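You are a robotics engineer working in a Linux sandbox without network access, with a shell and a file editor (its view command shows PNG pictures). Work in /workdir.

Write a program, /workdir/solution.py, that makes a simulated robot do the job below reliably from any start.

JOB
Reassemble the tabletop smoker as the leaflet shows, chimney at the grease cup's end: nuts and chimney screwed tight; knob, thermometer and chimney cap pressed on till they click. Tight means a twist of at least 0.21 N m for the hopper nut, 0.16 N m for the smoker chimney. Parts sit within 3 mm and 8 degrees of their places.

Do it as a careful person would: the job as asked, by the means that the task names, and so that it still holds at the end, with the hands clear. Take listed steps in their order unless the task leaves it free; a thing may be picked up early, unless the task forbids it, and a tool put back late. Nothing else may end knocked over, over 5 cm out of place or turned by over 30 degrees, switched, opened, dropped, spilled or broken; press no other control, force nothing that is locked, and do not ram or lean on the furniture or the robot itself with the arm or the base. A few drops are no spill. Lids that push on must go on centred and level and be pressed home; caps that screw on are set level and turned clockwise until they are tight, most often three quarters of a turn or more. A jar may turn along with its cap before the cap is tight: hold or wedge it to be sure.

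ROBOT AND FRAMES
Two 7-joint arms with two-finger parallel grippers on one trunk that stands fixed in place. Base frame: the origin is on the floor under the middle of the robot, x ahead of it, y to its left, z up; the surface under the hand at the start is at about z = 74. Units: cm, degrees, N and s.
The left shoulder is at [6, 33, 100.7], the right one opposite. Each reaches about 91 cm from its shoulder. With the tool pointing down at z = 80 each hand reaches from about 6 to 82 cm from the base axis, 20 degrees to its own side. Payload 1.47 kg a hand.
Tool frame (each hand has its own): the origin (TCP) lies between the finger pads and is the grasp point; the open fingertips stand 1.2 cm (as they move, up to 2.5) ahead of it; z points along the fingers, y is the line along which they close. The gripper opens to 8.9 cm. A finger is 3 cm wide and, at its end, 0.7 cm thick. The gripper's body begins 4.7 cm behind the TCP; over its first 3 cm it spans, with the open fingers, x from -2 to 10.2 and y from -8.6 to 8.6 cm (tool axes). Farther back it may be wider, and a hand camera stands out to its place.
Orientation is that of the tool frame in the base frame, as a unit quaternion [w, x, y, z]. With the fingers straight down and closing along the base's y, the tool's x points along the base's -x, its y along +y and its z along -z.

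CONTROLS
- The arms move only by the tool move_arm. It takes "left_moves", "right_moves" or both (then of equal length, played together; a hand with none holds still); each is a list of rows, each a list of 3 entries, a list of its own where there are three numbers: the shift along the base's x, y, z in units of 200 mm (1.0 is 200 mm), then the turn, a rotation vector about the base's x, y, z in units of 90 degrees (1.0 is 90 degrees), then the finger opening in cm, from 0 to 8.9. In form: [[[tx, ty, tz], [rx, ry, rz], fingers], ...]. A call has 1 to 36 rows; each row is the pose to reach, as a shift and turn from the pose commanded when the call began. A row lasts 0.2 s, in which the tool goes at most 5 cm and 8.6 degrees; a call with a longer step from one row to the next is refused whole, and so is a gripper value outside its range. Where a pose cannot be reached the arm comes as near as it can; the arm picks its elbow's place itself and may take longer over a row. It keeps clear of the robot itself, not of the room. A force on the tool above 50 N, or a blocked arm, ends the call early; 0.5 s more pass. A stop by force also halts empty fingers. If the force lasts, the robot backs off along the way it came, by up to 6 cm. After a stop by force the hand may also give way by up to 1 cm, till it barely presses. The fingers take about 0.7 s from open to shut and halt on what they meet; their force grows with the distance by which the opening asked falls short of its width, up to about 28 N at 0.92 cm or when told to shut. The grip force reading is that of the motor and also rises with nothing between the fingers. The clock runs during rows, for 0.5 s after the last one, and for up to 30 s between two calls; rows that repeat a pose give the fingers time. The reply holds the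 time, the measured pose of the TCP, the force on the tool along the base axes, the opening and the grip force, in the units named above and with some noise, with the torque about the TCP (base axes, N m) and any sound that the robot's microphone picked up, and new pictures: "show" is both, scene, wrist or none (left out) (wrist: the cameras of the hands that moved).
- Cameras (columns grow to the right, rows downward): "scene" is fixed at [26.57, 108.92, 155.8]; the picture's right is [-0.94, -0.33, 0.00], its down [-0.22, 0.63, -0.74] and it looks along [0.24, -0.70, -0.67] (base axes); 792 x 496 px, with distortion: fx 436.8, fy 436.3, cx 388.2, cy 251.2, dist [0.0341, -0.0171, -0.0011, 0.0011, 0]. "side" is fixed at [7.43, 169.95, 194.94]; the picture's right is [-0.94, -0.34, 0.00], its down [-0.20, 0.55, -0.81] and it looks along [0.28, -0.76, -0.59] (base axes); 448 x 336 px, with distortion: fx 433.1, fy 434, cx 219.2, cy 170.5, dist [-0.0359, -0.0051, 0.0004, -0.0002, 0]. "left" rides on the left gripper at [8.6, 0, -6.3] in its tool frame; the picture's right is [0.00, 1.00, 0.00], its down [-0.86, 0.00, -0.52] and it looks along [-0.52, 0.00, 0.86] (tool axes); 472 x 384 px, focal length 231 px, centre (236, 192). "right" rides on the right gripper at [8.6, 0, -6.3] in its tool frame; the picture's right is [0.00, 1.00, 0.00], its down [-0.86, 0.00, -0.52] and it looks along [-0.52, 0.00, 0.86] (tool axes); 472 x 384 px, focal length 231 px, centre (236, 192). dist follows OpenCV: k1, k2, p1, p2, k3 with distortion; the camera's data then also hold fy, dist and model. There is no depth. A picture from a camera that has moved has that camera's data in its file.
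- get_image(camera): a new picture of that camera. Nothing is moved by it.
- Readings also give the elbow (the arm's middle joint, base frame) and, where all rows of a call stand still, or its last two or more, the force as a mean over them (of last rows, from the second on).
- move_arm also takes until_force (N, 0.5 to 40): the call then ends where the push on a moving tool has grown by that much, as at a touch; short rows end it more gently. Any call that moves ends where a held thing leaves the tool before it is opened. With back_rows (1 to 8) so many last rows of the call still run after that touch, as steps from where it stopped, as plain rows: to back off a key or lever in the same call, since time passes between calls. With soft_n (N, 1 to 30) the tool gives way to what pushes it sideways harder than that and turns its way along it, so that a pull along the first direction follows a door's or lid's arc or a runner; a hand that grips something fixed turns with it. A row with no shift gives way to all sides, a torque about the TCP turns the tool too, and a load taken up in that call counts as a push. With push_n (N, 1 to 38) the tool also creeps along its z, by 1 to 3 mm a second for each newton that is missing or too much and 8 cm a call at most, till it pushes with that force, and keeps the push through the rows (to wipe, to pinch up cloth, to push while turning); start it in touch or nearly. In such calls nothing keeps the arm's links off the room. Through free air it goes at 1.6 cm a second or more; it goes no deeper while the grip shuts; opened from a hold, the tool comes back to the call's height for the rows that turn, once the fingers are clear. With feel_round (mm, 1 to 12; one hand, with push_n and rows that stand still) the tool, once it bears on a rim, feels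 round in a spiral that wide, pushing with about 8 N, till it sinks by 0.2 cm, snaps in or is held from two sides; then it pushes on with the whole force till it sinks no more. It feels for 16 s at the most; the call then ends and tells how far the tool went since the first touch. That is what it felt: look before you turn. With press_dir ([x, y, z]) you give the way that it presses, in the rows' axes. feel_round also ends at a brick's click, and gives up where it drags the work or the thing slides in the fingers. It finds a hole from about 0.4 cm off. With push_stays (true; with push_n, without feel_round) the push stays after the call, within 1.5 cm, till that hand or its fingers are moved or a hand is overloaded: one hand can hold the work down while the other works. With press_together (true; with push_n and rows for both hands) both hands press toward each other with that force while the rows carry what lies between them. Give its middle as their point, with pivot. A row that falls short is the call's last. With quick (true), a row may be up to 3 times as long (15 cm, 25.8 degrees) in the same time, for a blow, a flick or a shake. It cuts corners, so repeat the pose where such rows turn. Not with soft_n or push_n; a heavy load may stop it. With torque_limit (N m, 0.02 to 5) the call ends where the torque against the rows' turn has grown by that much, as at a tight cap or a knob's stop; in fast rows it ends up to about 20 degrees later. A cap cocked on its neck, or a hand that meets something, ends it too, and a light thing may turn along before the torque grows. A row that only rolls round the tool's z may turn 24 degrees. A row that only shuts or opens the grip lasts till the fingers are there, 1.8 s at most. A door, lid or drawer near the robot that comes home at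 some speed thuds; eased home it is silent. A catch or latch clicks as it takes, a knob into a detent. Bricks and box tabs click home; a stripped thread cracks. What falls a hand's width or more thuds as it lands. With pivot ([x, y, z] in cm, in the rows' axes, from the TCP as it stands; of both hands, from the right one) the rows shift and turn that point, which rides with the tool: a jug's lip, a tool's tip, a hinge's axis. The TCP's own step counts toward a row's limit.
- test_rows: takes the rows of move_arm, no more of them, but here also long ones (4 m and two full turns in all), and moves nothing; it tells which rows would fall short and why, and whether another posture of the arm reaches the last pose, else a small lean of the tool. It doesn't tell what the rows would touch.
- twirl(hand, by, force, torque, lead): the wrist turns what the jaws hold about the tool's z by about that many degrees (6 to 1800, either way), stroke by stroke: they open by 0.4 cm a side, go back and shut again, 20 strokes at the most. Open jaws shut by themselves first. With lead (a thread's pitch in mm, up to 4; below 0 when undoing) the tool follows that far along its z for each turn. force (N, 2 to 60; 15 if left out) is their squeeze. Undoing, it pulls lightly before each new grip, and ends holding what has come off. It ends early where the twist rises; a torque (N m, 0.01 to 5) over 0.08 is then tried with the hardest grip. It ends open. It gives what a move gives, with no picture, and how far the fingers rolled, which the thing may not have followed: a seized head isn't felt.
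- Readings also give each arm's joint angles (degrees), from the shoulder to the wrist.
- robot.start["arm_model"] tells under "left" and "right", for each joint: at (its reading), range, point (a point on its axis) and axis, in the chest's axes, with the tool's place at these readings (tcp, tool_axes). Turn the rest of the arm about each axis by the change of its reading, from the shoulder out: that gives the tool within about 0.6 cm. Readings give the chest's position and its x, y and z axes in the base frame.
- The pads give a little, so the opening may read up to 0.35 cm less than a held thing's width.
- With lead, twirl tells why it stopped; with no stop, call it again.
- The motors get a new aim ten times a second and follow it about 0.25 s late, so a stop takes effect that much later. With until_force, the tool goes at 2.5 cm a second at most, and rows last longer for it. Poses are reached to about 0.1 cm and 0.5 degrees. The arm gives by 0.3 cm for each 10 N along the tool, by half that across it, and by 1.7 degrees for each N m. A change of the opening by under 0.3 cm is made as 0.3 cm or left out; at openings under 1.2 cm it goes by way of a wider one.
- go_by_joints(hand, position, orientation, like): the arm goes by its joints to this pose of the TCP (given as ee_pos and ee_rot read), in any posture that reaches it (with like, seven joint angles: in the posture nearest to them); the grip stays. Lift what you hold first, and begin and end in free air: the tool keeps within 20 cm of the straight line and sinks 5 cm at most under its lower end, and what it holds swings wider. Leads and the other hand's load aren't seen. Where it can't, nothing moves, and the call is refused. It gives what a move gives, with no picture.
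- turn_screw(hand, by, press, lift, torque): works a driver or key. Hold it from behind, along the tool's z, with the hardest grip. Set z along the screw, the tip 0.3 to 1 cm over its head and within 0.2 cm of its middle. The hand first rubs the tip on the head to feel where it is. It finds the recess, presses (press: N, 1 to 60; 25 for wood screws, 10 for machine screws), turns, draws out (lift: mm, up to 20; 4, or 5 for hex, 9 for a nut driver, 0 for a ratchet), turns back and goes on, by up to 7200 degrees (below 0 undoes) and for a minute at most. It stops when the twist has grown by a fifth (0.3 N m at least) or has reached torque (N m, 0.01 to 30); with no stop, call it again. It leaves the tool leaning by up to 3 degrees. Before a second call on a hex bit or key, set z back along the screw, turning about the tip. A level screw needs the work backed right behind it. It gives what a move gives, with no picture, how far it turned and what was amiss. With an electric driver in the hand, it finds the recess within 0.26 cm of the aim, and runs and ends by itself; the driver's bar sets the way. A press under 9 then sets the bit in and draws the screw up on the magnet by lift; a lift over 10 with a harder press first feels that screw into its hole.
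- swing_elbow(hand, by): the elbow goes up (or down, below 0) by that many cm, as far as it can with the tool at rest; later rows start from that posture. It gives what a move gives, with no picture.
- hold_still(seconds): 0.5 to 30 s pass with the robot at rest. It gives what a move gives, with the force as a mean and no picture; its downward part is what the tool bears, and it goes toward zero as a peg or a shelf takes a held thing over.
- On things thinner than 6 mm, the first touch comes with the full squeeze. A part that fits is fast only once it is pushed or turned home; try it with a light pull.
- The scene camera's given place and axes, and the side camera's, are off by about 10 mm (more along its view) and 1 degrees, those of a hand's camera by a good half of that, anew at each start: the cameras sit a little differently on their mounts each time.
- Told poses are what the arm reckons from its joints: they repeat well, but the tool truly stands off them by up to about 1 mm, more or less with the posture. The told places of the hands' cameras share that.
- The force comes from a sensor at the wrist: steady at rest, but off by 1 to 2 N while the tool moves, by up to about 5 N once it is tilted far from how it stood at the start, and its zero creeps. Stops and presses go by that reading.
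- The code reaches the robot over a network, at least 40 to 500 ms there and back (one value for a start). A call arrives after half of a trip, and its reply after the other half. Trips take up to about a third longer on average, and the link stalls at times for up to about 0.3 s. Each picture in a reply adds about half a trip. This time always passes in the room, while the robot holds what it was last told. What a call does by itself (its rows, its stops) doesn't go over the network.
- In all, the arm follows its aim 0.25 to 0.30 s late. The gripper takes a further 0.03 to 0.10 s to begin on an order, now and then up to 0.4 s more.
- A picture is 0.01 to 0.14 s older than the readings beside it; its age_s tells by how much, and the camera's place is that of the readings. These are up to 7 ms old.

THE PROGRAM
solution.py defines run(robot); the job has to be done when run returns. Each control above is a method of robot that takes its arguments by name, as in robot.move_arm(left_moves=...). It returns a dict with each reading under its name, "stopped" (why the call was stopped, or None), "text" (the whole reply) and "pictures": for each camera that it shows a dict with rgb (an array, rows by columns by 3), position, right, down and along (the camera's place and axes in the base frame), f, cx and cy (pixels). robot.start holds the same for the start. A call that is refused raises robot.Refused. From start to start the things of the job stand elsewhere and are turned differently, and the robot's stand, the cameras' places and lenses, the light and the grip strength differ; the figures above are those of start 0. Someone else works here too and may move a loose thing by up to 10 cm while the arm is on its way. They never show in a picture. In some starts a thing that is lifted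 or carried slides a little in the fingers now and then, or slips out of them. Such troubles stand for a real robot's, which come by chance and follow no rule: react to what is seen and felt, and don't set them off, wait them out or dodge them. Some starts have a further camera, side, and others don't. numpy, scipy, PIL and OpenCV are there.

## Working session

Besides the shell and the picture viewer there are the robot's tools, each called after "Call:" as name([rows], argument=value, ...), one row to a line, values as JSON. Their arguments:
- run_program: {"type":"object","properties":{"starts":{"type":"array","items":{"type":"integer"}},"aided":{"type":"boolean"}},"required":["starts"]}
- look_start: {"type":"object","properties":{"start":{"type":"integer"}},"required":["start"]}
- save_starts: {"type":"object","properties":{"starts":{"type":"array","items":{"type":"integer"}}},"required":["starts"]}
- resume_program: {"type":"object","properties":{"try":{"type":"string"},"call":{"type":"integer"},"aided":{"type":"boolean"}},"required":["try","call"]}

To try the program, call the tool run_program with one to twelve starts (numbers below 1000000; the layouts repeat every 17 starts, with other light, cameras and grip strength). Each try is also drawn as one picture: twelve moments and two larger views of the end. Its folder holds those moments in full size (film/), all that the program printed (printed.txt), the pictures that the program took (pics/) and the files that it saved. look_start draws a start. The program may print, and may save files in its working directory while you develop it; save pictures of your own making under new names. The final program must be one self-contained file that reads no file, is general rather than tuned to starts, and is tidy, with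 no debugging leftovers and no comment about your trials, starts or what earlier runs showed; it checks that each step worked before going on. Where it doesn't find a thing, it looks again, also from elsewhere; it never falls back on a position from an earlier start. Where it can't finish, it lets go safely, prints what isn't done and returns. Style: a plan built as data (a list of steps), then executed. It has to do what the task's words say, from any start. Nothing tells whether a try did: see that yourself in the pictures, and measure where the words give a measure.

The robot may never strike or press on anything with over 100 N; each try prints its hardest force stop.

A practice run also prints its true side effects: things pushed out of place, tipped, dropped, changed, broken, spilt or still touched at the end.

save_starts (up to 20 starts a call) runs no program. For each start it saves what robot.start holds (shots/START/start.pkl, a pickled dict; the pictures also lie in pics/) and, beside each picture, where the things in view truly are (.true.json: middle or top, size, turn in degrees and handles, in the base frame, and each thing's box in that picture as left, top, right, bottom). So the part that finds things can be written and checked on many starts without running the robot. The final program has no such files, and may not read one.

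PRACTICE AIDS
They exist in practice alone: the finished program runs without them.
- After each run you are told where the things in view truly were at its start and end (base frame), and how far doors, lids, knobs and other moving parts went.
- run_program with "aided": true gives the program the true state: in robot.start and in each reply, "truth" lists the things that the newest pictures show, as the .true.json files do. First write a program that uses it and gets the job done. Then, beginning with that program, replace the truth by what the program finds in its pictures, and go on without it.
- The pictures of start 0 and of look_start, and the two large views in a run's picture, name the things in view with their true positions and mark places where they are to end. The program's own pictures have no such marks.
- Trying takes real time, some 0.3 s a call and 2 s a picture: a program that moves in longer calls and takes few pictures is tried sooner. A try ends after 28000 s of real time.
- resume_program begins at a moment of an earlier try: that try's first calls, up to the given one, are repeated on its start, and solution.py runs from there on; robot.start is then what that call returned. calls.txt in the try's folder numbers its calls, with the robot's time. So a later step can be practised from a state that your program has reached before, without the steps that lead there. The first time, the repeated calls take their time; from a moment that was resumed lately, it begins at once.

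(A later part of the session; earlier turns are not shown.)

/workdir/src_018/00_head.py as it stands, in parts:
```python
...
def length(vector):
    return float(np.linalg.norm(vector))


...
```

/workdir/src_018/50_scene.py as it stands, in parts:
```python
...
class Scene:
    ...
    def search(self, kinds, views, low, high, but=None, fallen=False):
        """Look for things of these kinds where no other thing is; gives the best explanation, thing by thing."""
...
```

```bash
cd /workdir; cat > tools/seg.py <<'E'
import sys,re,glob
run,kind=sys.argv[1:3]
for s in sys.argv[3:]:
    L=[l[2:].rstrip() for l in open(f'runs/{run}_start{s}/log.txt') if l[0]=='#']
    on=False; print('==',s)
    for l in L:
        if l.startswith(f'take {kind} '): on=True
        elif l.startswith(('DONE','GAVEUP')) and on: print(l[:40]); on=False
        if on and not l.startswith(('OTHERS','HOST','STROKE','CREEP','SYNC','TOUCH')) and not (l.startswith('SLIDE') and ' 0 [' in l):
            l=re.sub(r'np\.float\d+\(([^)]*)\)',r'\1',l); l=re.sub(r'array\(|\)|\(|\'','',l); l=re.sub(r' force .*','',l); l=re.sub(r'\s+',' ',l).replace('False','F').replace('True','T').replace(' '+kind,'').replace('[ ','[').replace(' ]',']')
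            print(l[:170])
E
python tools/seg.py 018 fan 52 55 61 66
```

```text
== 52
take right tilt 0 cost 0.3
REFINE score 0.76 moved [-0.06 -0.01 -0.02] at [28.5 -13.34 76.75] tilt 0
gap 1.99 of 2.00
DROP row 5/15 [36.6 -13.5 85.2] smoker [55. 14.]
TROUBLE the slipped out of the fingers
TRUTH, [39.1, -9.3, 75.0], 83.0, 90
CHECK 0.28 [-0.43 -0.19 0.] [0. 0. -0.1]
FIND [0.6, [38.8, -12. , 75.], 90, F, 0.0, [62.8, -14.4, 81.], 0, F]
CHECK 0.09 [0.02 0.11 0.] [0. 0. -0.3]
FIND [0.62, [38.7, -12. , 75.], 90, F, 0.11, [63.3, -14.2, 81.], 0, F]
CHECK 0.09 [0.04 0.13 0.] [0. 0. -0.5]
FIND [0.63, [38.8, -12. , 75.], 90, F, 0.11, [63.3, -14.1, 81.], 0, F]
CHECK 0.25 [-0.44 0.33 0.] [0. 0. -0.3]
FIND [0.62, [38.8, -12. , 75.], 90, F, 0.0, [62.8, -13.9, 81.], 0, F]
CHECK 0.11 [0.03 0.08 0.] [0. 0. 0.6]
FIND [0.63, [38.7, -12. , 75.], 90, F, 0.12, [63.3, -14.2, 81.], 0, F]
TROUBLE no arm gets a hold of the
CHECK 0.11 [0.14 0.15 0.] [0. 0. -0.2]
FIND [0.63, [38.7, -12. , 75.], 90, F, 0.13, [63.4, -14.1, 81.], 0, F]
CHECK 0.08 [0.12 0.15 0.] [0. 0. -0.6]
FIND [0.62, [38.7, -12. , 75.], 90, F, 0.09, [63.4, -14.1, 81.], 0, F]
CHECK 0.26 [-0.42 0.36 0.] [0. 0. -0.2]
FIND [0.64, [38.7, -12. , 75.], 90, F, 0.0, [62.8, -13.9, 81.], 0, F]
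CHECK 0.26 [-0.45 0.34 0.] [0. 0. -0.3]
FIND [0.63, [38.8, -12. , 75.], 90, F, 0.0, [62.8, -13.9, 81.], 0, F]
CHECK 0.10 [0.16 0.17 0.] [0. 0. 0.1]
FIND [0.63, [38.8, -12. , 75.], 90, F, 0.11, [63.4, -14.1, 81.], 0, F]
TROUBLE no arm gets a hold of the
CHECK 0.09 [0.03 -0.02 0.] [0. 0. -0.8]
FIND [0.62, [38.8, -12. , 75.], 90, F, 0.1, [63.3, -14.3, 81.], 0, F]
CHECK 0.26 [-0.47 0.3 0.] [0. 0. -0.2]
FIND [0.62, [38.7, -12. , 75.], 90, F, 0.0, [62.8, -14. , 81.], 0, F]
CHECK 0.10 [0.29 0.13 0.] [0. 0. -1.3]
FIND [0.64, [38.7, -12. , 75.], 90, F, 0.11, [63.5, -14.1, 81.], 0, F]
CHECK 0.31 [-0.41 0.15 0.] [0. 0. -0.1]
FIND [0.62, [38.7, -12. , 75.], 90, F, 0.36, [62.8, -14.1, 81.], 0, F]
CHECK 0.27 [-0.45 0.26 0.] [0. 0. -0.2]
FIND [0.64, [38.8, -12. , 75.], 90, F, 0.0, [62.8, -14. , 81.], 0, F]
TROUBLE no arm gets a hold of the
GAVEUP no arm gets a hold of the fan
== 55
take right tilt 10 cost 11.7
REFINE score 0.36 moved [0.42 2.52 -0.07] at [55.15 7.68 79.77] tilt 11
take right tilt 4 cost 2.0
REFINE score 0.54 moved [-0.25 -0.15 -2.22] at [54.89 7.56 77.56] tilt 10
take right tilt 5 cost 4.1
REFINE score 0.55 moved [-0.13 -1.29 -0.28] at [54.83 7.26 77.25] tilt 13
take right tilt 6 cost 5.0
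REFINE score 0.54 moved [-0.01 0.68 0.32] at [54.85 7.49 77.62] tilt 7
take right tilt 7 cost 4.4
REFINE score 0.55 moved [-0. 0.21 -0.22] at [54.85 7.6 77.4] tilt 6
gap 2.33 of 2.00
TROUBLE the fingers did not close on the
FIND [0.22, [44.4, 7.1, 74.], 0, F, 0.74, [63. , 14.5, 85.5], 1, T, 0.61, [63. , 14.5, 87.2], 5, T]
take left tilt 14 cost 4.9
REFINE score 0.52 moved [-0.71 -0. 1.25] at [62.51 14.08 89.48] tilt 10
take left tilt 7 cost 4.0
REFINE score 0.53 moved [0.62 -1.04 0.45] at [62.86 13.31 89.97] tilt 3
gap 0.75 of 2.00
TROUBLE the fingers did not close on the
FIND [0.51, [52.3, 8.3, 76.1], 14, T, 0.45, [59.9, -0.1, 83.4], 33, T]
FIND [0.34, [42.9, -1.7, 74.], 0, F, 0.61, [47.8, 24.2, 87.2], 11, T, 0.37, [62.2, 5.2, 86.], 11, T]
take left tilt 26 cost 5.4
REFINE score 0.47 moved [-1.18 0.32 -2.48] at [47.1 24.26 87.45] tilt 12
take left tilt 6 cost 4.5
REFINE score 0.35 moved [-0.66 -0.44 -0.77] at [46.52 24.11 86.67] tilt 13
gap 4.35 of 5.55
TROUBLE the fingers did not close on the
FIND [0.36, [46.3, 17. , 85.2], 12, T, 0.52, [48.4, 15.3, 77.5], 5, T]
FIND [0.66, [35.9, 2.3, 74.], 0, F]
take right tilt 0 cost 3.9
REFINE score 0.50 moved [0.11 0. -0.04] at [36. 2.32 76.74] tilt 0
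gap 5.60 of 5.55
DROP row 6/19 [42.5 -1.7 94.4] smoker [55.1 13.9]
TROUBLE the slipped out of the fingers
GAVEUP the fan slipped out of the finger
== 61
take right tilt 8 cost 2.4
REFINE score 0.71 moved [-0.03 0.02 -0.02] at [36.87 3.32 76.75] tilt 0
gap 2.00 of 2.00
DROP row 5/13 [44.2 -0.1 94.6] smoker [55.2 19.1]
TROUBLE the slipped out of the fingers
TRUTH, [29.1, -1.0, 75.0], 78.0, 90
CHECK 0.23 [0.02 0.06 0.] [0. 0. -0.7]
FIND [0.5, [30.9, -1.2, 74.], 0, F, 0.26, [63.4, -9.2, 81.], 0, F, 0.43, [51.2, -8.9, 82.2], 3, T, 0.37, [34.5, -3.6, 75.4], 12, T, 0.59, [63.7, -9.4, 81.2], 26, T]
take right tilt 26 cost 2.1
REFINE score 0.56 moved [0.25 0.21 -1.33] at [63.11 -8.92 82.51] tilt 18
take right tilt 18 cost 2.3
REFINE score 0.78 moved [-1.02 -0.32 -2.97] at [63.11 -9.28 79.66] tilt 6
CHECK 0.30 [-0.49 -0.2 0.] [0. 0. 1.]
FIND [0.18, [70.4, -4.5, 74.], 0, F, 0.0, [62.9, -9.4, 81.], 0, F, 0.4, [70. , -21. , 74.5], 17, T, 0.55, [54.9, -6.4, 80.9], 95, T, 0.41, [63.1, -9.2, 80.8], 6, T]
CHECK 0.30 [-0.49 -0.2 0.] [0. 0. 1.]
FIND [0.18, [70.4, -4.5, 74.], 0, F, 0.0, [62.9, -9.4, 81.], 0, F, 0.52, [50.5, 8.4, 76.9], 2, T, 0.64, [47.9, 10. , 87.8], 1, T, 0.41, [63.1, -9.2, 80.8], 6, T]
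take right tilt 1 cost 0.7
REFINE score 0.43 moved [0.06 -0.04 -1.03] at [48.06 10. 89.53] tilt 2
take right tilt 2 cost 0.7
REFINE score 0.51 moved [-0.04 -1.55 -1.04] at [48.13 10.09 87.94] tilt 37
TROUBLE no arm gets a hold of the
take right tilt 5 cost 3.1
REFINE score 0.44 moved [0.19 0.03 0.34] at [48.25 10.39 88.06] tilt 44
gap 0.73 of 2.00
TROUBLE the fingers did not close on the
CHECK 0.20 [-0.69 -0.39 0.] [0. 0. 10.]
FIND [0.0, [62.7, -9.6, 81.], 0, F, 0.61, [47.7, 13.1, 88.5], 8, T, 0.63, [47. , 14.9, 88.7], 8, T, 0.55, [64.1, -9.2, 80.], 24, T]
take right tilt 3 cost 2.0
REFINE score 0.46 moved [0.09 0.57 0.37] at [47.12 13.97 91.34] tilt 33
take right tilt 25 cost 3.1
REFINE score 0.50 moved [0.19 2.26 2.67] at [47.33 15.1 92.5] tilt 73
take left tilt 4 cost 4.5
REFINE score 0.55 moved [0.73 0.19 0.12] at [47.99 15.13 92.66] tilt 14
gap 0.81 of 2.00
TROUBLE the fingers did not close on the
GAVEUP the fingers did not close on the 
== 66
take right tilt 20 cost 3.3
REFINE score 0.72 moved [-0.02 0.01 -0.02] at [39.71 2.52 76.8] tilt 0
gap 2.01 of 2.00
DROP row 7/20 [46. -3.7 92.] smoker [55. 8.9]
TROUBLE the slipped out of the fingers
TRUTH, [30.8, -1.0, 75.0], 1.0, 90
CHECK 0.16 [0. 0.01 0.] [0. 0. -1.]
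FIND [0.17, [43.1, -5.1, 74.], 0, F, 0.19, [63.2, -19.4, 81.], 0, F, 0.43, [45.1, -7.2, 80.7], 4, T, 0.44, [46.9, 4.7, 87.4], 2, T, 0.66, [63.7, -19.6, 80.6], 26, T]
take right tilt 26 cost 2.2
REFINE score 0.70 moved [0.55 0.48 -2.16] at [63.43 -19. 81.14] tilt 17
take right tilt 55 cost 10.0
REFINE score 0.66 moved [0.1 -0.34 -0.35] at [63.57 -19.43 80.8] tilt 16
gap 6.31 of 5.55
TROUBLE the fingers did not close on the
CHECK 0.37 [-0.53 0.04 0.] [0. 0. -0.1]
FIND [0.26, [53. , -24.1, 74.], 0, F, 0.0, [62.7, -19.4, 81.], 0, F, 0.5, [63.4, -19.4, 80.9], 9, T, 0.49, [55.2, -16.9, 81.6], 90, T, 0.49, [62.9, -19.3, 80.9], 4, T]
CHECK 0.37 [-0.53 0.04 0.] [0. 0. -0.1]
FIND [0.26, [51.3, -24. , 74.], 0, F, 0.0, [62.7, -19.4, 81.], 0, F, 0.49, [62.9, -19.3, 80.9], 4, T, 0.53, [54.8, -16.7, 80.9], 90, T, 0.49, [62.9, -19.3, 80.9], 4, T]
CHECK 0.31 [-0.79 -0.03 0.] [0. 0. -0.2]
FIND [0.26, [49.9, -24.1, 74.], 0, F, 0.0, [62.5, -19.4, 81.], 0, F, 0.5, [54.8, -16.7, 80.9], 91, T, 0.76, [64.9, -19.3, 77.7], 23, T, 0.74, [64.9, -19.2, 77.7], 23, T]
CHECK 0.26 [-0.29 0.03 0.] [0. 0. 0.1]
FIND [0.27, [66.3, -11.5, 74.], 0, F, 0.3, [63. , -19.4, 81.], 0, F, 0.39, [68.1, -30.3, 74.6], 11, T, 0.55, [54.8, -16.6, 80.9], 94, T, 0.42, [63.1, -19.5, 80.6], 8, T]
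CHECK 0.26 [-0.29 0.03 0.] [0. 0. 0.1]
FIND [0.26, [51.4, -24.1, 74.], 0, F, 0.3, [63. , -19.4, 81.], 0, F, 0.69, [56.8, -3.8, 75.9], 4, T, 0.72, [54.9, -0.1, 77.1], 11, T, 0.42, [63.1, -19.5, 80.6], 8, T]
take right tilt 11 cost 16.8
REFINE score 0.40 moved [-0.02 0.16 0.51] at [54.75 -0.12 80.38] tilt 5
gap 0.72 of 2.00
TROUBLE the fingers did not close on the
CHECK 0.15 [0. 0.04 0.] [0. 0. -0.4]
FIND [0.4, [65.9, -9.5, 74.], 0, F, 0.17, [63.2, -19.3, 81.], 0, F, 0.69, [62.9, 5.7, 87.3], 0, T, 0.72, [64.9, 6.2, 86.3], 2, T, 0.27, [62.5, -19. , 81.3], 11, T]
take right tilt 14 cost 4.1
REFINE score 0.37 moved [-1.22 0.12 -0.48] at [63.75 6.18 88.59] tilt 4
take right tilt 13 cost 3.7
REFINE score 0.37 moved [-1.56 -0.15 -1.11] at [62.29 6.42 87.48] tilt 6
take right tilt 17 cost 4.1
REFINE score 0.45 moved [0.09 -0.16 -2.19] at [62.15 6.54 85.26] tilt 10
take right tilt 11 cost 3.5
REFINE score 0.47 moved [-0.01 -0.16 -1.92] at [62.14 7.03 83.15] tilt 24
TROUBLE no arm gets a hold of the
GAVEUP no arm gets a hold of the fan
```

```bash
cd /workdir; grep -m12 '^#' runs/018_start55/log.txt | sed 's/np.float64//g' | cut -c1-330; python tools/seg.py 018 plate 51 52 67 | cut -c1-140 | awk '!/^SEARCH (look|feel)/' | head -70
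```

```text
# FOUND [('hood', 0.58), ('smoker', 0.48)]
# FOUND [('cover', 0.63), ('grate', 0.58), ('grate', 0.53), ('pan', 0.57), ('guard', 0.59), ('hopper', 0.51), ('cradle', 0.51), ('baffle', 0.49), ('stand', 0.49)]
# FOUND [('leaflet', 0.47)]
# FOUND [('cap', 0.6), ('cup', 0.59), ('plate', 0.58), ('nut', 0.54), ('nut', 0.49), ('motor', 0.47), ('chimney', (0.49)), ('pot', 0.45), ('knob', 0.47), ('thermometer', 0.39)]
# FOUND [('auger', 0.55)]
# FOUND [('hood', 0.56), ('smoker', 0.48)]
# FOUND [('cover', 0.63), ('pan', 0.6), ('grate', 0.58), ('grate', 0.53), ('stand', 0.51), ('cradle', 0.51), ('guard', 0.5), ('baffle', 0.49), ('hopper', 0.47)]
# FOUND [('leaflet', 0.47)]
# FOUND [('cup', 0.59), ('plate', 0.59), ('nut', 0.57), ('nut', 0.54), ('cap', 0.49), ('motor', 0.47), ('knob', 0.46), ('chimney', (0.49)), ('pot', 0.41), ('thermometer', 0.39)]
# FOUND [('auger', 0.55)]
# FOUND [('hood', 0.56), ('smoker', 0.48)]
# FOUND [('cover', 0.63), ('pan', 0.6), ('grate', 0.58), ('stand', 0.55), ('grate', 0.54), ('cradle', 0.51), ('guard', 0.5), ('baffle', 0.49), ('hopper', 0.47)]
== 51
take left tilt 0 cost 4.2
REFINE score 0.58 moved [-0.03 0.03 -0.05] at [37.33 24.49 75.92] tilt 0
gap 0.95 of 1.00
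DROP row 10/11 [57.5 19.6 90.9] smoker [60. 19.]
TROUBLE the slipped out of the fingers
TRUTH, [53.1, 21.3, 78.3], -79.0, 119
CHECK 0.03 [0.09 0.15 0.] [0. -0. 0.]
FIND [0.03, [60.1, 19.1, 77.3], 0, F, 0.36, [63.7, 22.3, 80.1], 126, T, 0.51, [54.7, 21.7, 79.2], 119, T, 0.2, [58.9, 19.2, 76.7], 28, T]
CHECK 0.05 [0.46 0.34 0.] [-0. 0. -0.]
FIND [0.0, [60.5, 19.3, 77.3], 0, F, 0.29, [54.3, 21.6, 79.], 118, T, 0.51, [54.7, 21.7, 79.2], 119, T, 0.22, [58.9, 19.2, 76.6], 29, T]
take left tilt 14 cost 25.3
REFINE score 0.57 moved [-0.04 -0.02 -0.04] at [53.02 21.28 78.24] tilt 118
TRUTH, [53.1, 21.3, 78.3], -78.0, 119
gap 4.79 of 4.86
DOWN short -0.38 tilt 40 [40.33840767 15.08079472] part tilt 88
take left tilt 58 cost 6.8
TRUTH, [40.3, 16.7, 75.4], -169.0, 119
REFINE score 0.50 moved [0.17 -0.03 -0.17] at [40.28 16.76 75.37] tilt 118
take left tilt 58 cost 11.9
REFINE score 0.55 moved [-0.01 -0.03 0.] at [40.27 16.73 75.37] tilt 118
TRUTH, [40.3, 16.7, 75.3], -169.0, 119
gap 4.79 of 4.86
DOWN short -0.15 tilt 11 [40.74689333 15.7063428] part tilt 50
take left tilt 0 cost 4.2
TRUTH, [40.6, 15.6, 76.0], -159.0, 0
REFINE score 0.56 moved [0.57 -1.39 -0.05] at [40.57 15.61 75.92] tilt 0
take left tilt 0 cost 4.2
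REFINE score 0.62 moved [-0.01 0. -0.04] at [40.56 15.61 75.88] tilt 0
gap 1.00 of 1.00
SEAT short 3.19 [1. -0.6 -0.5]
SEARCH touch_about short 3.16 [0.03 0.05]
SEAT short 3.16 [0.3 -0.3 0.7]
SEARCH touch_about short 3.12 [0.05 -0.03]
TROUBLE the does not go into its place
DOWN short -0.16 tilt 0 [34. 13.] part tilt 0
take left tilt 0 cost 4.2
TRUTH, [34.1, 12.9, 76.0], -145.0, 0
REFINE score 0.58 moved [0.05 -0.01 -0.03] at [34.05 12.99 75.94] tilt 0
TRUTH, [34.1, 13.0, 76.0], -145.0, 0
gap 1.00 of 1.00
SEAT short 3.24 [1.2 -0.6 -0.4]
SEARCH touch_about short 3.17 [0.15 0.08]
SEAT short 3.20 [0.9 -0.4 -0.1]
SEARCH touch_about short 3.15 [0.03 -0.02]
TROUBLE the does not go into its place
DOWN short -0.14 tilt 0 [34. 13.] part tilt 0
take left tilt 20 cost 4.3
TRUTH, [34.0, 13.0, 76.0], -175.0, 0
REFINE score 0.62 moved [-0.03 -0.05 -0.02] at [33.97 12.95 75.94] tilt 0
TRUTH, [33.9, 13.0, 76.0], -175.0, 0
gap 0.95 of 1.00
SEAT short 3.26 [0.4 0.1 -0.2]
SEARCH touch_about short 3.20 [0.14 0.01]
SEAT short 3.20 [0.4 0.6 -0.1]
SEARCH touch_about short 3.18 [0.17 -0.04]
TROUBLE the does not go into its place
GAVEUP the plate does not go into its pl
== 52
take left tilt 0 cost 4.2
REFINE score 0.62 moved [0. 0.04 -0.03] at [28.65 14.38 75.92] tilt 0
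gap 1.01 of 1.00
DROP row 11/12 [52.2 14. 90.8] smoker [55. 14.]
TROUBLE the slipped out of the fingers
TRUTH, [48.2, 14.4, 78.4], -80.0, 119
CHECK 0.09 [-0.49 0. 0.] [0. -0. -0.]
FIND [0.0, [54.4, 13.9, 77.4], 0, F, 0.38, [59. , 17.1, 79.7], 127, T, 0.57, [49.9, 14.5, 79.1], 120, T, 0.2, [54. , 14.3, 76.7], 26, T]
take left tilt 0 cost 22.7
REFINE score 0.55 moved [-0.06 -0.01 0.1] at [48.15 14.45 78.27] tilt 119
TRUTH, [48.2, 14.4, 78.3], -80.0, 118
```

```bash
cd /workdir; python tools/seg.py 018 pot 51 52 67| cut -c1-150;  python tools/seg.py 018 cup 58 64 67| cut -c1-150
```

```text
== 51
take left tilt 8 cost 2.4
REFINE score 0.50 moved [-0.06 0.02 -0.03] at [35.09 40.37 75.79] tilt 0
gap 5.56 of 5.58
DROP row 6/14 [43.4 33.2 90.7] smoker [59.9 19.]
TROUBLE the slipped out of the fingers
TRUTH, [41.1, 35.9, 76.9], -153.0, 32
CHECK 0.16 [0.27 0.1 0.] [0. 0. 0.]
FIND [0.22, [40., 37., 74.], 0, F, 0.18, [60.2, 19.1, 77.], 0, F, 0.39, [54.1, 25.5, 79.6], 94, T, 0.57, [54.4, 26.4, 89.2], 98, T, 0.35, [61. , 18.9,
CHECK 0.17 [0.3 -0.48 0.] [0. 0. 0.]
FIND [0.25, [40.6, 36.3, 74.], 0, F, 0.0, [60.2, 18.5, 77.], 0, F, 0.56, [54.4, 21.9, 89.3], 98, T, 0.59, [54.3, 26.2, 89.7], 98, T, 0.27, [59.5, 19.8
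take left tilt 58 cost 8.7
REFINE score 0.40 moved [0.08 0.57 0.57] at [52.59 26.73 90.19] tilt 94
take left tilt 54 cost 7.8
REFINE score 0.38 moved [0.06 0.07 -0.18] at [52.64 26.81 90.02] tilt 93
gap 4.28 of 5.58
TROUBLE the fingers did not close on the
CHECK 0.16 [0.2 -0.06 0.] [0. 0. 0.]
FIND [0.19, [60.1, 19. , 77.], 0, F, 0.59, [61.5, 34.8, 85.8], 83, T, 0.54, [54.3, 23.3, 89.9], 96, T, 0.31, [59.7, 18.7, 74.8], 13, T]
take left tilt 3 cost 15.3
REFINE score 0.43 moved [0.19 -1.08 0.32] at [61.71 31.99 85.62] tilt 106
CHECK 0.17 [-0.11 -0.02 0.] [0. 0. 0.]
FIND [0.2, [72.3, 24.7, 76.8], 90, F, 0.19, [59.8, 19. , 77.], 0, F, 0.31, [60.1, 36.4, 80.], 175, T, 0.45, [55.4, 23.7, 83.], 87, T, 0.35, [59.7, 18.
CHECK 0.17 [-0.11 -0.02 0.] [0. 0. 0.]
FIND [0.21, [42.5, 36.7, 76.8], 90, F, 0.19, [59.8, 19. , 77.], 0, F, 0.57, [49. , 51.3, 77.8], 92, T, 0.57, [49.1, 50.2, 76.9], 92, T, 0.36, [59.7, 1
take left tilt 32 cost 11.7
REFINE score 0.39 moved [0.01 -0.15 0.88] at [47.3 49.92 77.68] tilt 92
gap 4.28 of 5.58
TROUBLE the fingers did not close on the
CHECK 0.00 [0. 0. 0.] [0. 0. 0.]
FIND [0.0, [59.9, 19. , 77.], 0, F, 0.35, [39.1, 51.1, 81.6], 94, T, 0.35, [49.2, 48. , 77.], 93, T, 0.0, [59.9, 19. , 77.], 0, T]
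CHECK 0.26 [0.3 1.03 0.] [0. 0. 0.]
FIND [0.31, [40.9, 36.3, 77.6], 180, F, 0.0, [60.2, 20. , 77.], 0, F, 0.59, [40.5, 36.7, 78.3], 148, T, 0.57, [41.7, 35.3, 75.2], 31, T, 0.46, [60.2, 
take left tilt 51 cost 19.2
REFINE score 0.60 moved [-0.08 0.02 -0.] at [41.01 35.95 76.77] tilt 147
TRUTH, [41.0, 35.9, 76.9], -153.0, 32
gap 5.56 of 5.58
DOWN short -0.02 tilt 60 [42.91275901 14.60427664] part tilt 40
take left tilt 25 cost 7.5
TRUTH, [41.5, 14.1, 75.8], -99.0, 180
REFINE score 0.32 moved [-2.54 -0.98 -0.04] at [41.46 14.02 75.78] tilt 0
take left tilt 14 cost 2.3
REFINE score 0.40 moved [0.07 0.09 -0.05] at [41.53 14.11 75.72] tilt 0
gap 5.56 of 5.58
SEAT short 0.16 [0.9 0.5 -1.6]
TRUTH, [60.0, 19.0, 78.8], -88.0, 180
CHECK 0.49 [0.02 -0.06 0.] [0. 0. 0.]
DONE pot 1234.2 825.9
== 52
take left tilt 8 cost 2.4
REFINE score 0.52 moved [0. -0. -0.01] at [35.77 34.64 75.79] tilt 0
gap 5.52 of 5.58
DROP row 6/13 [42.8 27.1 90.8] smoker [55. 14.]
TROUBLE the slipped out of the fingers
TRUTH, [42.9, 28.2, 75.8], 41.0, 0
CHECK 0.21 [-0.44 0.42 0.] [0. 0. 0.]
FIND [0.56, [42.9, 28.3, 74.], 0, F, 0.0, [54.6, 14.4, 77.], 0, F]
take left tilt 8 cost 5.4
REFINE score 0.69 moved [-0.02 -0.02 3.6] at [42.87 28.27 75.8] tilt 180
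take left tilt 60 cost 23.4
REFINE score 0.61 moved [0.02 -0.07 -0.] at [42.89 28.2 75.8] tilt 180
gap 5.49 of 5.58
DOWN short 0.01 tilt 30 [36.9 32.55884573] part tilt 90
take left tilt 60 cost 6.9
TRUTH, [36.0, 31.0, 76.8], 151.0, 90
REFINE score 0.36 moved [0.11 0.04 -0.02] at [36.12 31.03 76.79] tilt 90
TRUTH, [36.1, 31.0, 76.8], 150.0, 90
gap 5.49 of 5.58
DOWN short -0.10 tilt 30 [36. 31.] part tilt 0
take left tilt 8 cost 2.4
TRUTH, [36.0, 31.0, 75.8], 99.0, 180
REFINE score 0.32 moved [0.02 0.07 -0.04] at [36.02 31.07 75.76] tilt 0
TRUTH, [36.0, 31.1, 75.8], 99.0, 180
gap 5.52 of 5.58
SEAT short 0.27 [-0.3 1. 0.5]
SEARCH look_again short 0.31 [0. 0.01]
SEARCH feel_round short 0.24 [-0.2 -0.03]
TRUTH, [54.9, 13.9, 78.8], 69.0, 180
CHECK 0.46 [-0.12 -0.1 0.] [0. 0. 0.]
DONE pot 1209.6 1008.7
== 67
take left tilt 8 cost 3.0
REFINE score 0.56 moved [-0.09 0. -0.02] at [48.48 21.92 75.72] tilt 0
gap 5.59 of 5.58
DROP row 5/11 [53.9 15.8 90.7] smoker [64.9 3.9]
TROUBLE the slipped out of the fingers
TRUTH, [49.1, 15.1, 75.8], 173.0, 180
CHECK 0.19 [-0.54 0.43 0.] [0. 0. 0.]
FIND [0.57, [49.1, 15. , 74.], 0, F, 0.0, [64.4, 4.3, 76.9], 0, F]
take left tilt 14 cost 4.6
REFINE score 0.48 moved [-0.05 0.01 -0.04] at [49.04 15.04 75.76] tilt 0
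TRUTH, [46.8, 24.1, 75.8], 174.0, 180
gap 4.28 of 5.58
TROUBLE the fingers did not close on the
CHECK 0.23 [-0.49 0.58 0.] [0. 0. 0.]
FIND [0.48, [46.7, 24. , 74.], 0, F, 0.0, [64.4, 4.4, 76.9], 0, F, 0.53, [55.3, 5.9, 88.2], 88, T, 0.54, [46.7, 24.1, 73.8], 0, T, 0.39, [65.2, 3.3, 7
take left tilt 8 cost 2.5
REFINE score 0.43 moved [0.03 0. -0.05] at [46.76 24.04 75.75] tilt 0
gap 5.52 of 5.58
SEAT short 0.41 [0.8 0.6 -0.9]
SEARCH look_again short 0.41 [0. -0.03]
SEARCH feel_round short 0.39 [-0.09 -0.01]
SEARCH touch_about short 0.50 [0.13 0.01]
SEAT short 0.37 [0.9 0.3 -1.]
SEARCH look_again short 0.37 [0. 0.04]
SEARCH feel_round short 0.18 [-0.07 0.16]
TRUTH, [64.9, 3.9, 78.8], -158.0, 180
CHECK 0.50 [-0.11 -0.08 0.] [0. 0. 0.]
DONE pot 1712.0 1507.6
== 58
take left tilt 8 cost 3.0
REFINE score 0.53 moved [-0.01 0.1 0.02] at [37.37 15.78 76.36] tilt 0
gap 4.35 of 4.35
TROUBLE the slipped out of the fingers
TRUTH, [43.0, 2.9, 76.2], 92.0, 90
CHECK 0.25 [-1.1 -0.29 0.] [0. 0. 0.]
FIND [0.0, [54. , 30.6, 76.8], 0, F, 0.36, [49.5, 16.9, 79.9], 98, T, 0.31, [44.9, 17. , 78.1], 83, T, 0.41, [55.3, 31.7, 76.7], 21, T]
CHECK 0.17 [0.09 0.27 0.] [0. 0. 0.]
FIND [0.18, [42.7, 3.8, 74.], 0, F, 0.19, [55.2, 31.2, 76.8], 0, F, 0.54, [40.7, 2.8, 76.1], 91, T, 0.66, [32. , 40.7, 81.7], 94, T, 0.26, [55.5, 31.1
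take left tilt 64 cost 7.7
REFINE score 0.48 moved [0.26 -0.04 -0.61] at [32.23 38.26 80.74] tilt 99
take left tilt 59 cost 8.5
REFINE score 0.50 moved [0.04 0.23 -0.21] at [32.26 38.47 80.82] tilt 92
gap 3.08 of 4.35
TROUBLE the fingers did not close on the
CHECK 0.12 [-0.01 0.05 0.] [0. 0. 0.]
FIND [0.17, [23.3, 33.4, 76.2], 90, F, 0.13, [55.1, 30.9, 76.8], 0, F, 0.41, [37.3, 43.3, 80.7], 92, T, 0.6, [29. , 29.1, 78.6], 169, T, 0.3, [54.4, 3
take pot left tilt 0 cost 4.4
REFINE pot score 0.48 moved [-0.08 -0.02 0.03] at [29.37 28.83 75.8] tilt 0
gap 5.59 of 5.58
DOWN pot short 0.07 tilt 0 [32. 19.] part tilt 0
take left tilt 39 cost 23.4
REFINE score 0.37 moved [1.94 -1.26 -2.58] at [29.22 27.86 77.71] tilt 46
take left tilt 28 cost 4.8
REFINE score 0.26 moved [-0.45 -0.14 1.46] at [28.13 27.73 77.97] tilt 79
TROUBLE the is not where it was
CHECK 0.12 [0.22 0.06 0.] [0. 0. 0.]
FIND [0.21, [30.3, 21.1, 76.2], 90, F, 0.14, [55.3, 31. , 76.8], 0, F, 0.34, [32.5, 19.4, 73.8], 9, T, 0.52, [32.2, 18.7, 78.4], 171, T, 0.34, [57.1, 
CHECK 0.14 [-0.62 -0.07 0.] [0. 0. 0.]
FIND [0.0, [54.5, 30.8, 76.8], 0, F, 0.33, [32.8, 18.6, 74.2], 8, T, 0.48, [32.2, 18.6, 78.4], 171, T, 0.24, [56.1, 30.7, 75.7], 25, T]
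take pot left tilt 0 cost 1.1
REFINE pot score 0.40 moved [0.06 -0.01 0.07] at [32.06 18.99 75.83] tilt 0
gap 5.56 of 5.58
DROP pot row 1/6 [32. 19. 82.1] smoker [55.1 14.1]
TROUBLE the pot slipped out of the fingers
GAVEUP the pot slipped out of the finger
== 64
take left tilt 14 cost 3.8
REFINE score 0.49 moved [-0.03 0.03 0.01] at [34.16 13.01 76.36] tilt 0
gap 4.36 of 4.35
TROUBLE the slipped out of the fingers
CHECK 0.00 [0. 0. 0.] [0. 0. 0.]
FIND [0.6, [31.6, 15.5, 74.], 0, F, 0.0, [50.2, 35.7, 76.8], 0, F]
take left tilt 8 cost 2.0
REFINE score 0.59 moved [0.03 -0.05 0.03] at [31.64 15.41 76.41] tilt 0
gap 4.39 of 4.35
DROP row 5/12 [37.3 21.5 91.2] smoker [50.2 18.9]
TROUBLE the slipped out of the fingers
TRUTH, [37.1, 26.5, 76.2], 1.0, 90
CHECK 0.30 [-0.59 -0.14 0.] [0. 0. 0.]
FIND [0.29, [38.2, 26.4, 78.8], 180, F, 0.0, [49.6, 35.6, 76.8], 0, F, 0.47, [44.8, 17.4, 80.1], 91, T, 0.44, [44.8, 20.5, 79.2], 91, T, 0.39, [50.1, 
CHECK 0.27 [-0.04 -0.24 0.] [0. 0. 0.]
FIND [0.32, [40.9, 26.8, 76.2], 90, F, 0.31, [50.2, 35.5, 76.8], 0, F, 0.48, [22.4, 38.8, 77.5], 11, T, 0.61, [22.7, 38.6, 79.5], 82, T, 0.37, [49.5, 
take left tilt 65 cost 10.7
SHORTFALL left [-14.3 2.6 -0.7] [-14. -42. -32.] [45. -115.5 -44.9 181.1 -57.9 97. 110.3]
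SHORTFALL left [-3.1 -6. -0.3] [-4. -17. -9.] [-71.7 -67.1 -45.3 176.7 1.5 88.7 -37.8]
SHORTFALL left [-3. -5.9 -6.1] [-4. -17. -9.] [-83.9 -63.9 -24.8 169.3 17.7 101.1 -44.8]
TROUBLE the left arm does not reach that far
take left tilt 65 cost 10.7
SHORTFALL left [-2.7 -5.3 -10.7] [-4. -15. -8.] [-82.1 -65.5 -25.3 163.2 20.2 108.2 -41.1]
SHORTFALL left [-2.7 -5.2 -10.7] [-4. -15. -8.] [-82.1 -65.5 -25.3 163.2 20.2 108.2 -41.1]
SHORTFALL left [-2. -4. -12.7] [-3. -12. -5.] [-84.7 -64.2 -25.6 160.6 21.2 114.2 -44.6]
TROUBLE the left arm does not reach that far
GAVEUP the left arm does not reach that 
== 67
take left tilt 40 cost 8.6
REFINE score 0.61 moved [0.05 0.09 0.03] at [48.03 12.55 76.35] tilt 0
gap 4.39 of 4.35
DROP row 1/7 [48. 12.6 83.3] smoker [64.9 3.9]
TROUBLE the slipped out of the fingers
take thermometer left tilt 14 cost 3.0
TRUTH, [49.5, 13.3, 76.4], -43.0, 0
REFINE thermometer score 0.45 moved [1.72 0.72 0.07] at [49.23 13.54 77.07] tilt 14
take thermometer left tilt 8 cost 1.4
REFINE thermometer score 0.44 moved [0.65 -0.56 0.27] at [49.54 13.25 77.4] tilt 2
take thermometer left tilt 2 cost 0.1
REFINE thermometer score 0.38 moved [-0.19 -0.08 -0.1] at [49.44 13.23 77.29] tilt 4
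gap 4.39 of 4.20
DOWN thermometer short 1.31 tilt 0 [44. 49.] part tilt 0
take knob right tilt 0 cost 1.7
TRUTH, [44.0, 49.2, 76.4], -21.0, 0
REFINE knob score 0.65 moved [0.04 -0.08 0.] at [38.23 -61.14 74.82] tilt 0
gap 2.92 of 2.95
SEAT knob short 0.18 [0.7 -0.5 0.6]
PRESS knob 30 T 0.07
DONE knob 372.3 411.7
take left tilt 64 cost 6.3
REFINE score 0.24 moved [-0.71 -0.73 -0.04] at [40.3 32.15 82.74] tilt 85
TROUBLE the is not where it was
FIND [0.19, [33.9, 37.3, 76.2], 90, F, 0.41, [48.4, 21.7, 74.8], 13, T, 0.52, [48.7, 22.5, 78.7], 168, T]
FIND [0.2, [33.9, 37.5, 76.2], 90, F, 0.44, [60.8, 15.4, 89.7], 87, T, 0.47, [60.8, 20.2, 90.], 93, T]
FIND [0.22, [90.8, 20.1, 76.2], 90, F, 0.69, [94. , -8.3, 76.9], 101, T, 0.68, [93.8, -9.5, 78.], 101, T]
FIND [0.3, [87.9, -16.1, 76.2], 90, F, 0.62, [93.9, -9.8, 79.1], 98, T, 0.62, [93.9, -9.8, 78.7], 98, T]
take right tilt 48 cost 16.8
REFINE score 0.53 moved [0.6 0.29 -0.55] at [92.13 -9.53 78.16] tilt 89
take right tilt 50 cost 20.8
REFINE score 0.49 moved [-0.67 -0.11 0.07] at [91.5 -9.63 77.78] tilt 100
take right tilt 46 cost 18.6
REFINE score 0.53 moved [0.78 0.25 -0.24] at [92.24 -9.39 78.07] tilt 87
take right tilt 46 cost 22.1
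REFINE score 0.50 moved [0.03 -0.2 -0.12] at [92.27 -9.58 77.96] tilt 87
gap 3.08 of 4.35
TROUBLE the fingers did not close on the
FIND [0.31, [87.9, -16.5, 76.2], 90, F, 0.71, [94.1, -9.7, 78.3], 96, T, 0.62, [94. , -9.9, 79.1], 96, T]
take right tilt 44 cost 19.7
REFINE score 0.51 moved [0.54 0.15 -0.4] at [92.25 -9.54 77.95] tilt 88
take right tilt 47 cost 26.1
REFINE score 0.50 moved [0.01 -0.06 -0.08] at [92.26 -9.6 77.89] tilt 88
TROUBLE the fingers met something on their way down to the
FIND [0.31, [87.9, -16.3, 76.2], 90, F, 0.61, [94. , -9.6, 78.9], 97, T, 0.62, [94. , -10. , 79.1], 97, T]
take right tilt 45 cost 19.6
REFINE score 0.55 moved [0.39 0.38 -0.85] at [92.07 -9.62 77.71] tilt 102
take right tilt 45 cost 30.5
REFINE score 0.56 moved [-0.43 -0.01 -0.94] at [91.64 -9.64 76.75] tilt 102
take right tilt 43 cost 28.9
REFINE score 0.55 moved [0.04 0.04 0.03] at [91.68 -9.6 76.79] tilt 102
TROUBLE the fingers met something on their way down to the
GAVEUP the fingers met something on thei
```

```bash
cd /workdir; cat > dev/t1.py <<'E'
from dev.lib import *
import re
rows={}
for s in (51,52,53,54,55,58,59,61,63,64,66,67):
    L=[l[2:].rstrip() for l in open(f'runs/018_start{s}/log.txt') if l[0]=='#']; sm=None
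    for l in L:
        if l.startswith('DROP'): sm=np.array(l.split('smoker')[1].strip(' []').split(),float); break
    for i,l in enumerate(L):
        if l.startswith('DROP'):
            k=l.split()[1]; p=np.array(re.search(r'\[(.*?)\]',l)[1].split(),float); t=None
            for m in L[i+1:i+14]:
                if m.startswith('TRUTH'): t=eval(m[6:]); break
                if m.startswith(('gap','DONE')): break
            rows.setdefault(k,[]).append('%d:h%.0f'%(s,p[2]-74)+(' (%.0f,%.0f,%.1f)t%s d%.0f'%(t[1][0]-sm[0],t[1][1]-sm[1],t[1][2]-74,t[3] or 0,length(p[:2]-t[1][:2])) if t else ' ?'))
for k,v in rows.items(): print(k,'|',' | '.join(v))
E
python -m dev.t1; python tools/seg.py 018 hood 53 64 66| cut -c1-150 | grep -v ^CHECK | head -40
```

```text
fan | 51:h15 (-17,2,2.8)t0 d0 | 52:h11 (-16,-23,1.0)t90 d5 | 53:h11 (-21,-41,2.8)t0 d0 | 54:h18 (-17,-20,1.2)t86 d3 | 55:h20 (-15,-10,1.0)t90 d6 | 58:h18 ? | 59:h11 (-15,-31,2.8)t0 d0 | 61:h21 (-26,-20,1.0)t90 d15 | 63:h18 (-17,-16,1.0)t90 d3 | 64:h18 (-14,-26,1.0)t90 d18 | 66:h18 (-24,-10,1.0)t90 d15
motor | 51:h12 (-21,-13,2.3)t0 d0 | 52:h15 (-17,-9,2.3)t0 d1 | 55:h6 (-25,-16,2.3)t0 d2 | 58:h8 (-19,-11,2.3)t0 d0 | 61:h15 (-17,-9,2.3)t0 d1 | 64:h10 (-25,-10,2.3)t0 d0 | 66:h12 (-19,10,2.3)t0 d0
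pot | 51:h17 (-19,17,2.9)t32 d4 | 52:h17 (-12,14,1.8)t0 d1 | 54:h17 (-2,2,5.8)t0 d0 | 55:h17 (-16,4,1.8)t0 d1 | 58:h8 (-23,5,1.8)t0 d0 | 59:h17 (-2,2,5.8)t0 d0 | 61:h17 (-13,12,1.8)t0 d1 | 63:h17 (-2,2,5.8)t0 d0 | 64:h17 (-5,4,5.5)t0 d1 | 66:h17 (-11,15,1.8)t0 d0 | 67:h17 (-16,11,1.8)t180 d5
plate | 51:h17 (-7,2,4.3)t119 d5 | 52:h17 (-7,0,4.4)t119 d4 | 53:h7 (-25,-6,2.0)t0 d0 | 55:h17 (-2,1,8.6)t0 d0 | 61:h17 (-2,1,8.6)t0 d0 | 66:h15 (-2,-2,8.6)t0 d0 | 67:h17 (-5,4,4.4)t119 d5
pan | 51:h7 (-7,36,0.9)t0 d0 | 52:h10 (-0,35,0.9)t0 d0 | 55:h10 (-6,35,0.9)t0 d0 | 61:h10 (-5,36,0.9)t0 d0
thermometer | 51:h24 ? | 52:h23 ? | 54:h7 ? | 55:h24 ? | 59:h6 ? | 67:h17 ?
chimney | 51:h4 ? | 52:h4 ? | 55:h4 ? | 61:h5 ?
cover | 53:h12 (-12,-42,1.5)t0 d0 | 58:h12 (-6,-42,1.5)t0 d0
cup | 53:h17 (-12,15,2.2)t90 d10 | 54:h18 (-15,7,2.2)t90 d5 | 59:h17 (-13,11,2.4)t0 d1 | 63:h17 (-13,10,2.4)t0 d0 | 64:h17 (-13,8,2.2)t90 d5 | 67:h9 (-15,9,2.4)t0 d2
grate | 53:h18 (0,-6,12.8)t0 d5 | 58:h13 (21,-42,1.2)t0 d0 | 63:h20 (-0,-1,14.2)t12 d1
hood | 53:h12 (29,34,5.5)t0 d1 | 54:h8 (8,39,5.5)t0 d1 | 59:h23 (15,6,10.2)t51 d12 | 63:h11 (19,38,5.5)t0 d0 | 64:h21 (29,13,4.4)t145 d26 | 66:h23 (24,11,4.4)t145 d22
knob | 54:h9 (-18,-47,0.9)t0 d1 | 59:h9 (-4,-56,1.5)t90 d6 | 63:h5 (-18,-55,0.9)t180 d4
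baffle | 54:h13 (-2,28,3.1)t0 d2 | 58:h18 (-1,3,6.5)t4 d2 | 59:h10 (-18,27,3.1)t0 d0 | 63:h6 (-9,50,3.6)t5 d1 | 66:h6 (-13,34,3.1)t0 d1 | 67:h18 (1,1,6.5)t4 d1
== 53
take left tilt 58 cost 17.9
REFINE score 0.67 moved [0.04 -0.01 -0.03] at [93.02 52.35 79.52] tilt 0
gap 1.41 of 1.36
DROP row 1/19 [93. 52.4 86.2] smoker [65. 19.]
TROUBLE the slipped out of the fingers
TRUTH, [94.1, 52.6, 79.5], -163.0, 0
FIND [0.51, [94. , 52.7, 74.], 0, F, 0.0, [65.5, 19.3, 86.8], 0, F, 0.53, [94. , 52.7, 73.9], 0, T, 0.65, [94. , 52.7, 74.], 0, T, 0.17, [64.9, 15.6, 
FIND [0.62, [94. , 52.7, 74.], 0, F, 0.0, [64.3, 19.2, 86.8], 0, F]
FIND [0.61, [94.1, 52.7, 74.], 0, F, 0.0, [65.3, 19.4, 86.8], 0, F]
FIND [0.6, [94. , 52.7, 74.], 0, F, 0.0, [64.3, 19. , 86.8], 0, F]
FIND [0.62, [94. , 52.6, 74.], 0, F, 0.0, [65.4, 19.3, 86.8], 0, F]
TROUBLE no arm gets a hold of the
FIND [0.63, [94. , 52.7, 74.], 0, F, 0.09, [65.3, 19.3, 86.8], 0, F]
FIND [0.62, [94.1, 52.7, 74.], 0, F, 0.0, [64.3, 19.3, 86.8], 0, F]
FIND [0.6, [94.1, 52.7, 74.], 0, F, 0.07, [65.3, 19.1, 86.8], 0, F]
FIND [0.6, [94. , 52.7, 74.], 0, F, 0.0, [64.3, 19. , 86.8], 0, F]
FIND [0.63, [94. , 52.7, 74.], 0, F, 0.0, [64.3, 18.5, 86.8], 0, F]
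TROUBLE no arm gets a hold of the
FIND [0.6, [94. , 52.7, 74.], 0, F, 0.0, [64.3, 19. , 86.8], 0, F]
FIND [0.61, [94. , 52.7, 74.], 0, F, 0.08, [65.3, 19.4, 86.8], 0, F]
FIND [0.63, [94.1, 52.6, 74.], 0, F, 0.07, [65.3, 19.1, 86.8], 0, F]
FIND [0.6, [94. , 52.7, 74.], 0, F, 0.08, [65.3, 19.3, 86.8], 0, F]
FIND [0.61, [94. , 52.7, 74.], 0, F, 0.0, [65.3, 19.4, 86.8], 0, F]
TROUBLE no arm gets a hold of the
GAVEUP no arm gets a hold of the hood
== 64
take left tilt 11 cost 6.6
REFINE score 0.72 moved [0.02 -0.01 -0.03] at [77.95 56.67 79.52] tilt 0
gap 1.35 of 1.36
DROP row 19/22 [53.9 24.3 95.4] smoker [50.1 18.9]
TROUBLE the slipped out of the fingers
TRUTH, [78.9, 32.3, 78.4], -96.0, 145
FIND thermometer [0.19, [55.8, 19.4, 86.6], 70, T, 0.37, [61.8, 20.4, 73.3], 24, T]
FIND [0.32, [85., 32., 74.], 0, F, 0.0, [51.2, 18.6, 86.7], 0, F, 0.21, [50.1, 12.3, 84.], 1, T, 0.19, [50.6, 14.2, 85.3], 1, T, 0.15, [50.9, 18.5, 86
FIND [0.16, [79.2, 32.4, 74.], 0, F, 0.0, [51.2, 18.6, 86.7], 0, F, 0.18, [79.9, 32.4, 74.1], 5, T, 0.19, [80.1, 32.3, 73.9], 4, T, 0.15, [50.9, 18.5,
FIND [0.0, [51.2, 18.9, 86.7], 0, F, 0.21, [79.5, 32.8, 75.4], 2, T, 0.23, [80. , 32.4, 74.2], 3, T, 0.13, [49.1, 19.1, 86.5], 5, T]
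FIND [0.18, [79.6, 32.3, 74.], 0, F, 0.0, [48.9, 18.9, 86.7], 0, F, 0.2, [79.5, 33.3, 75.5], 2, T, 0.24, [79.9, 31.7, 74.2], 3, T, 0.16, [50.1, 18.3, 
TROUBLE the is not to be found
FIND thermometer [0.29, [61.1, 19.1, 74.2], 57, F, 0.23, [55.9, 19.4, 86.3], 69, T, 0.42, [61.6, 19.1, 73.3], 31, T]
```

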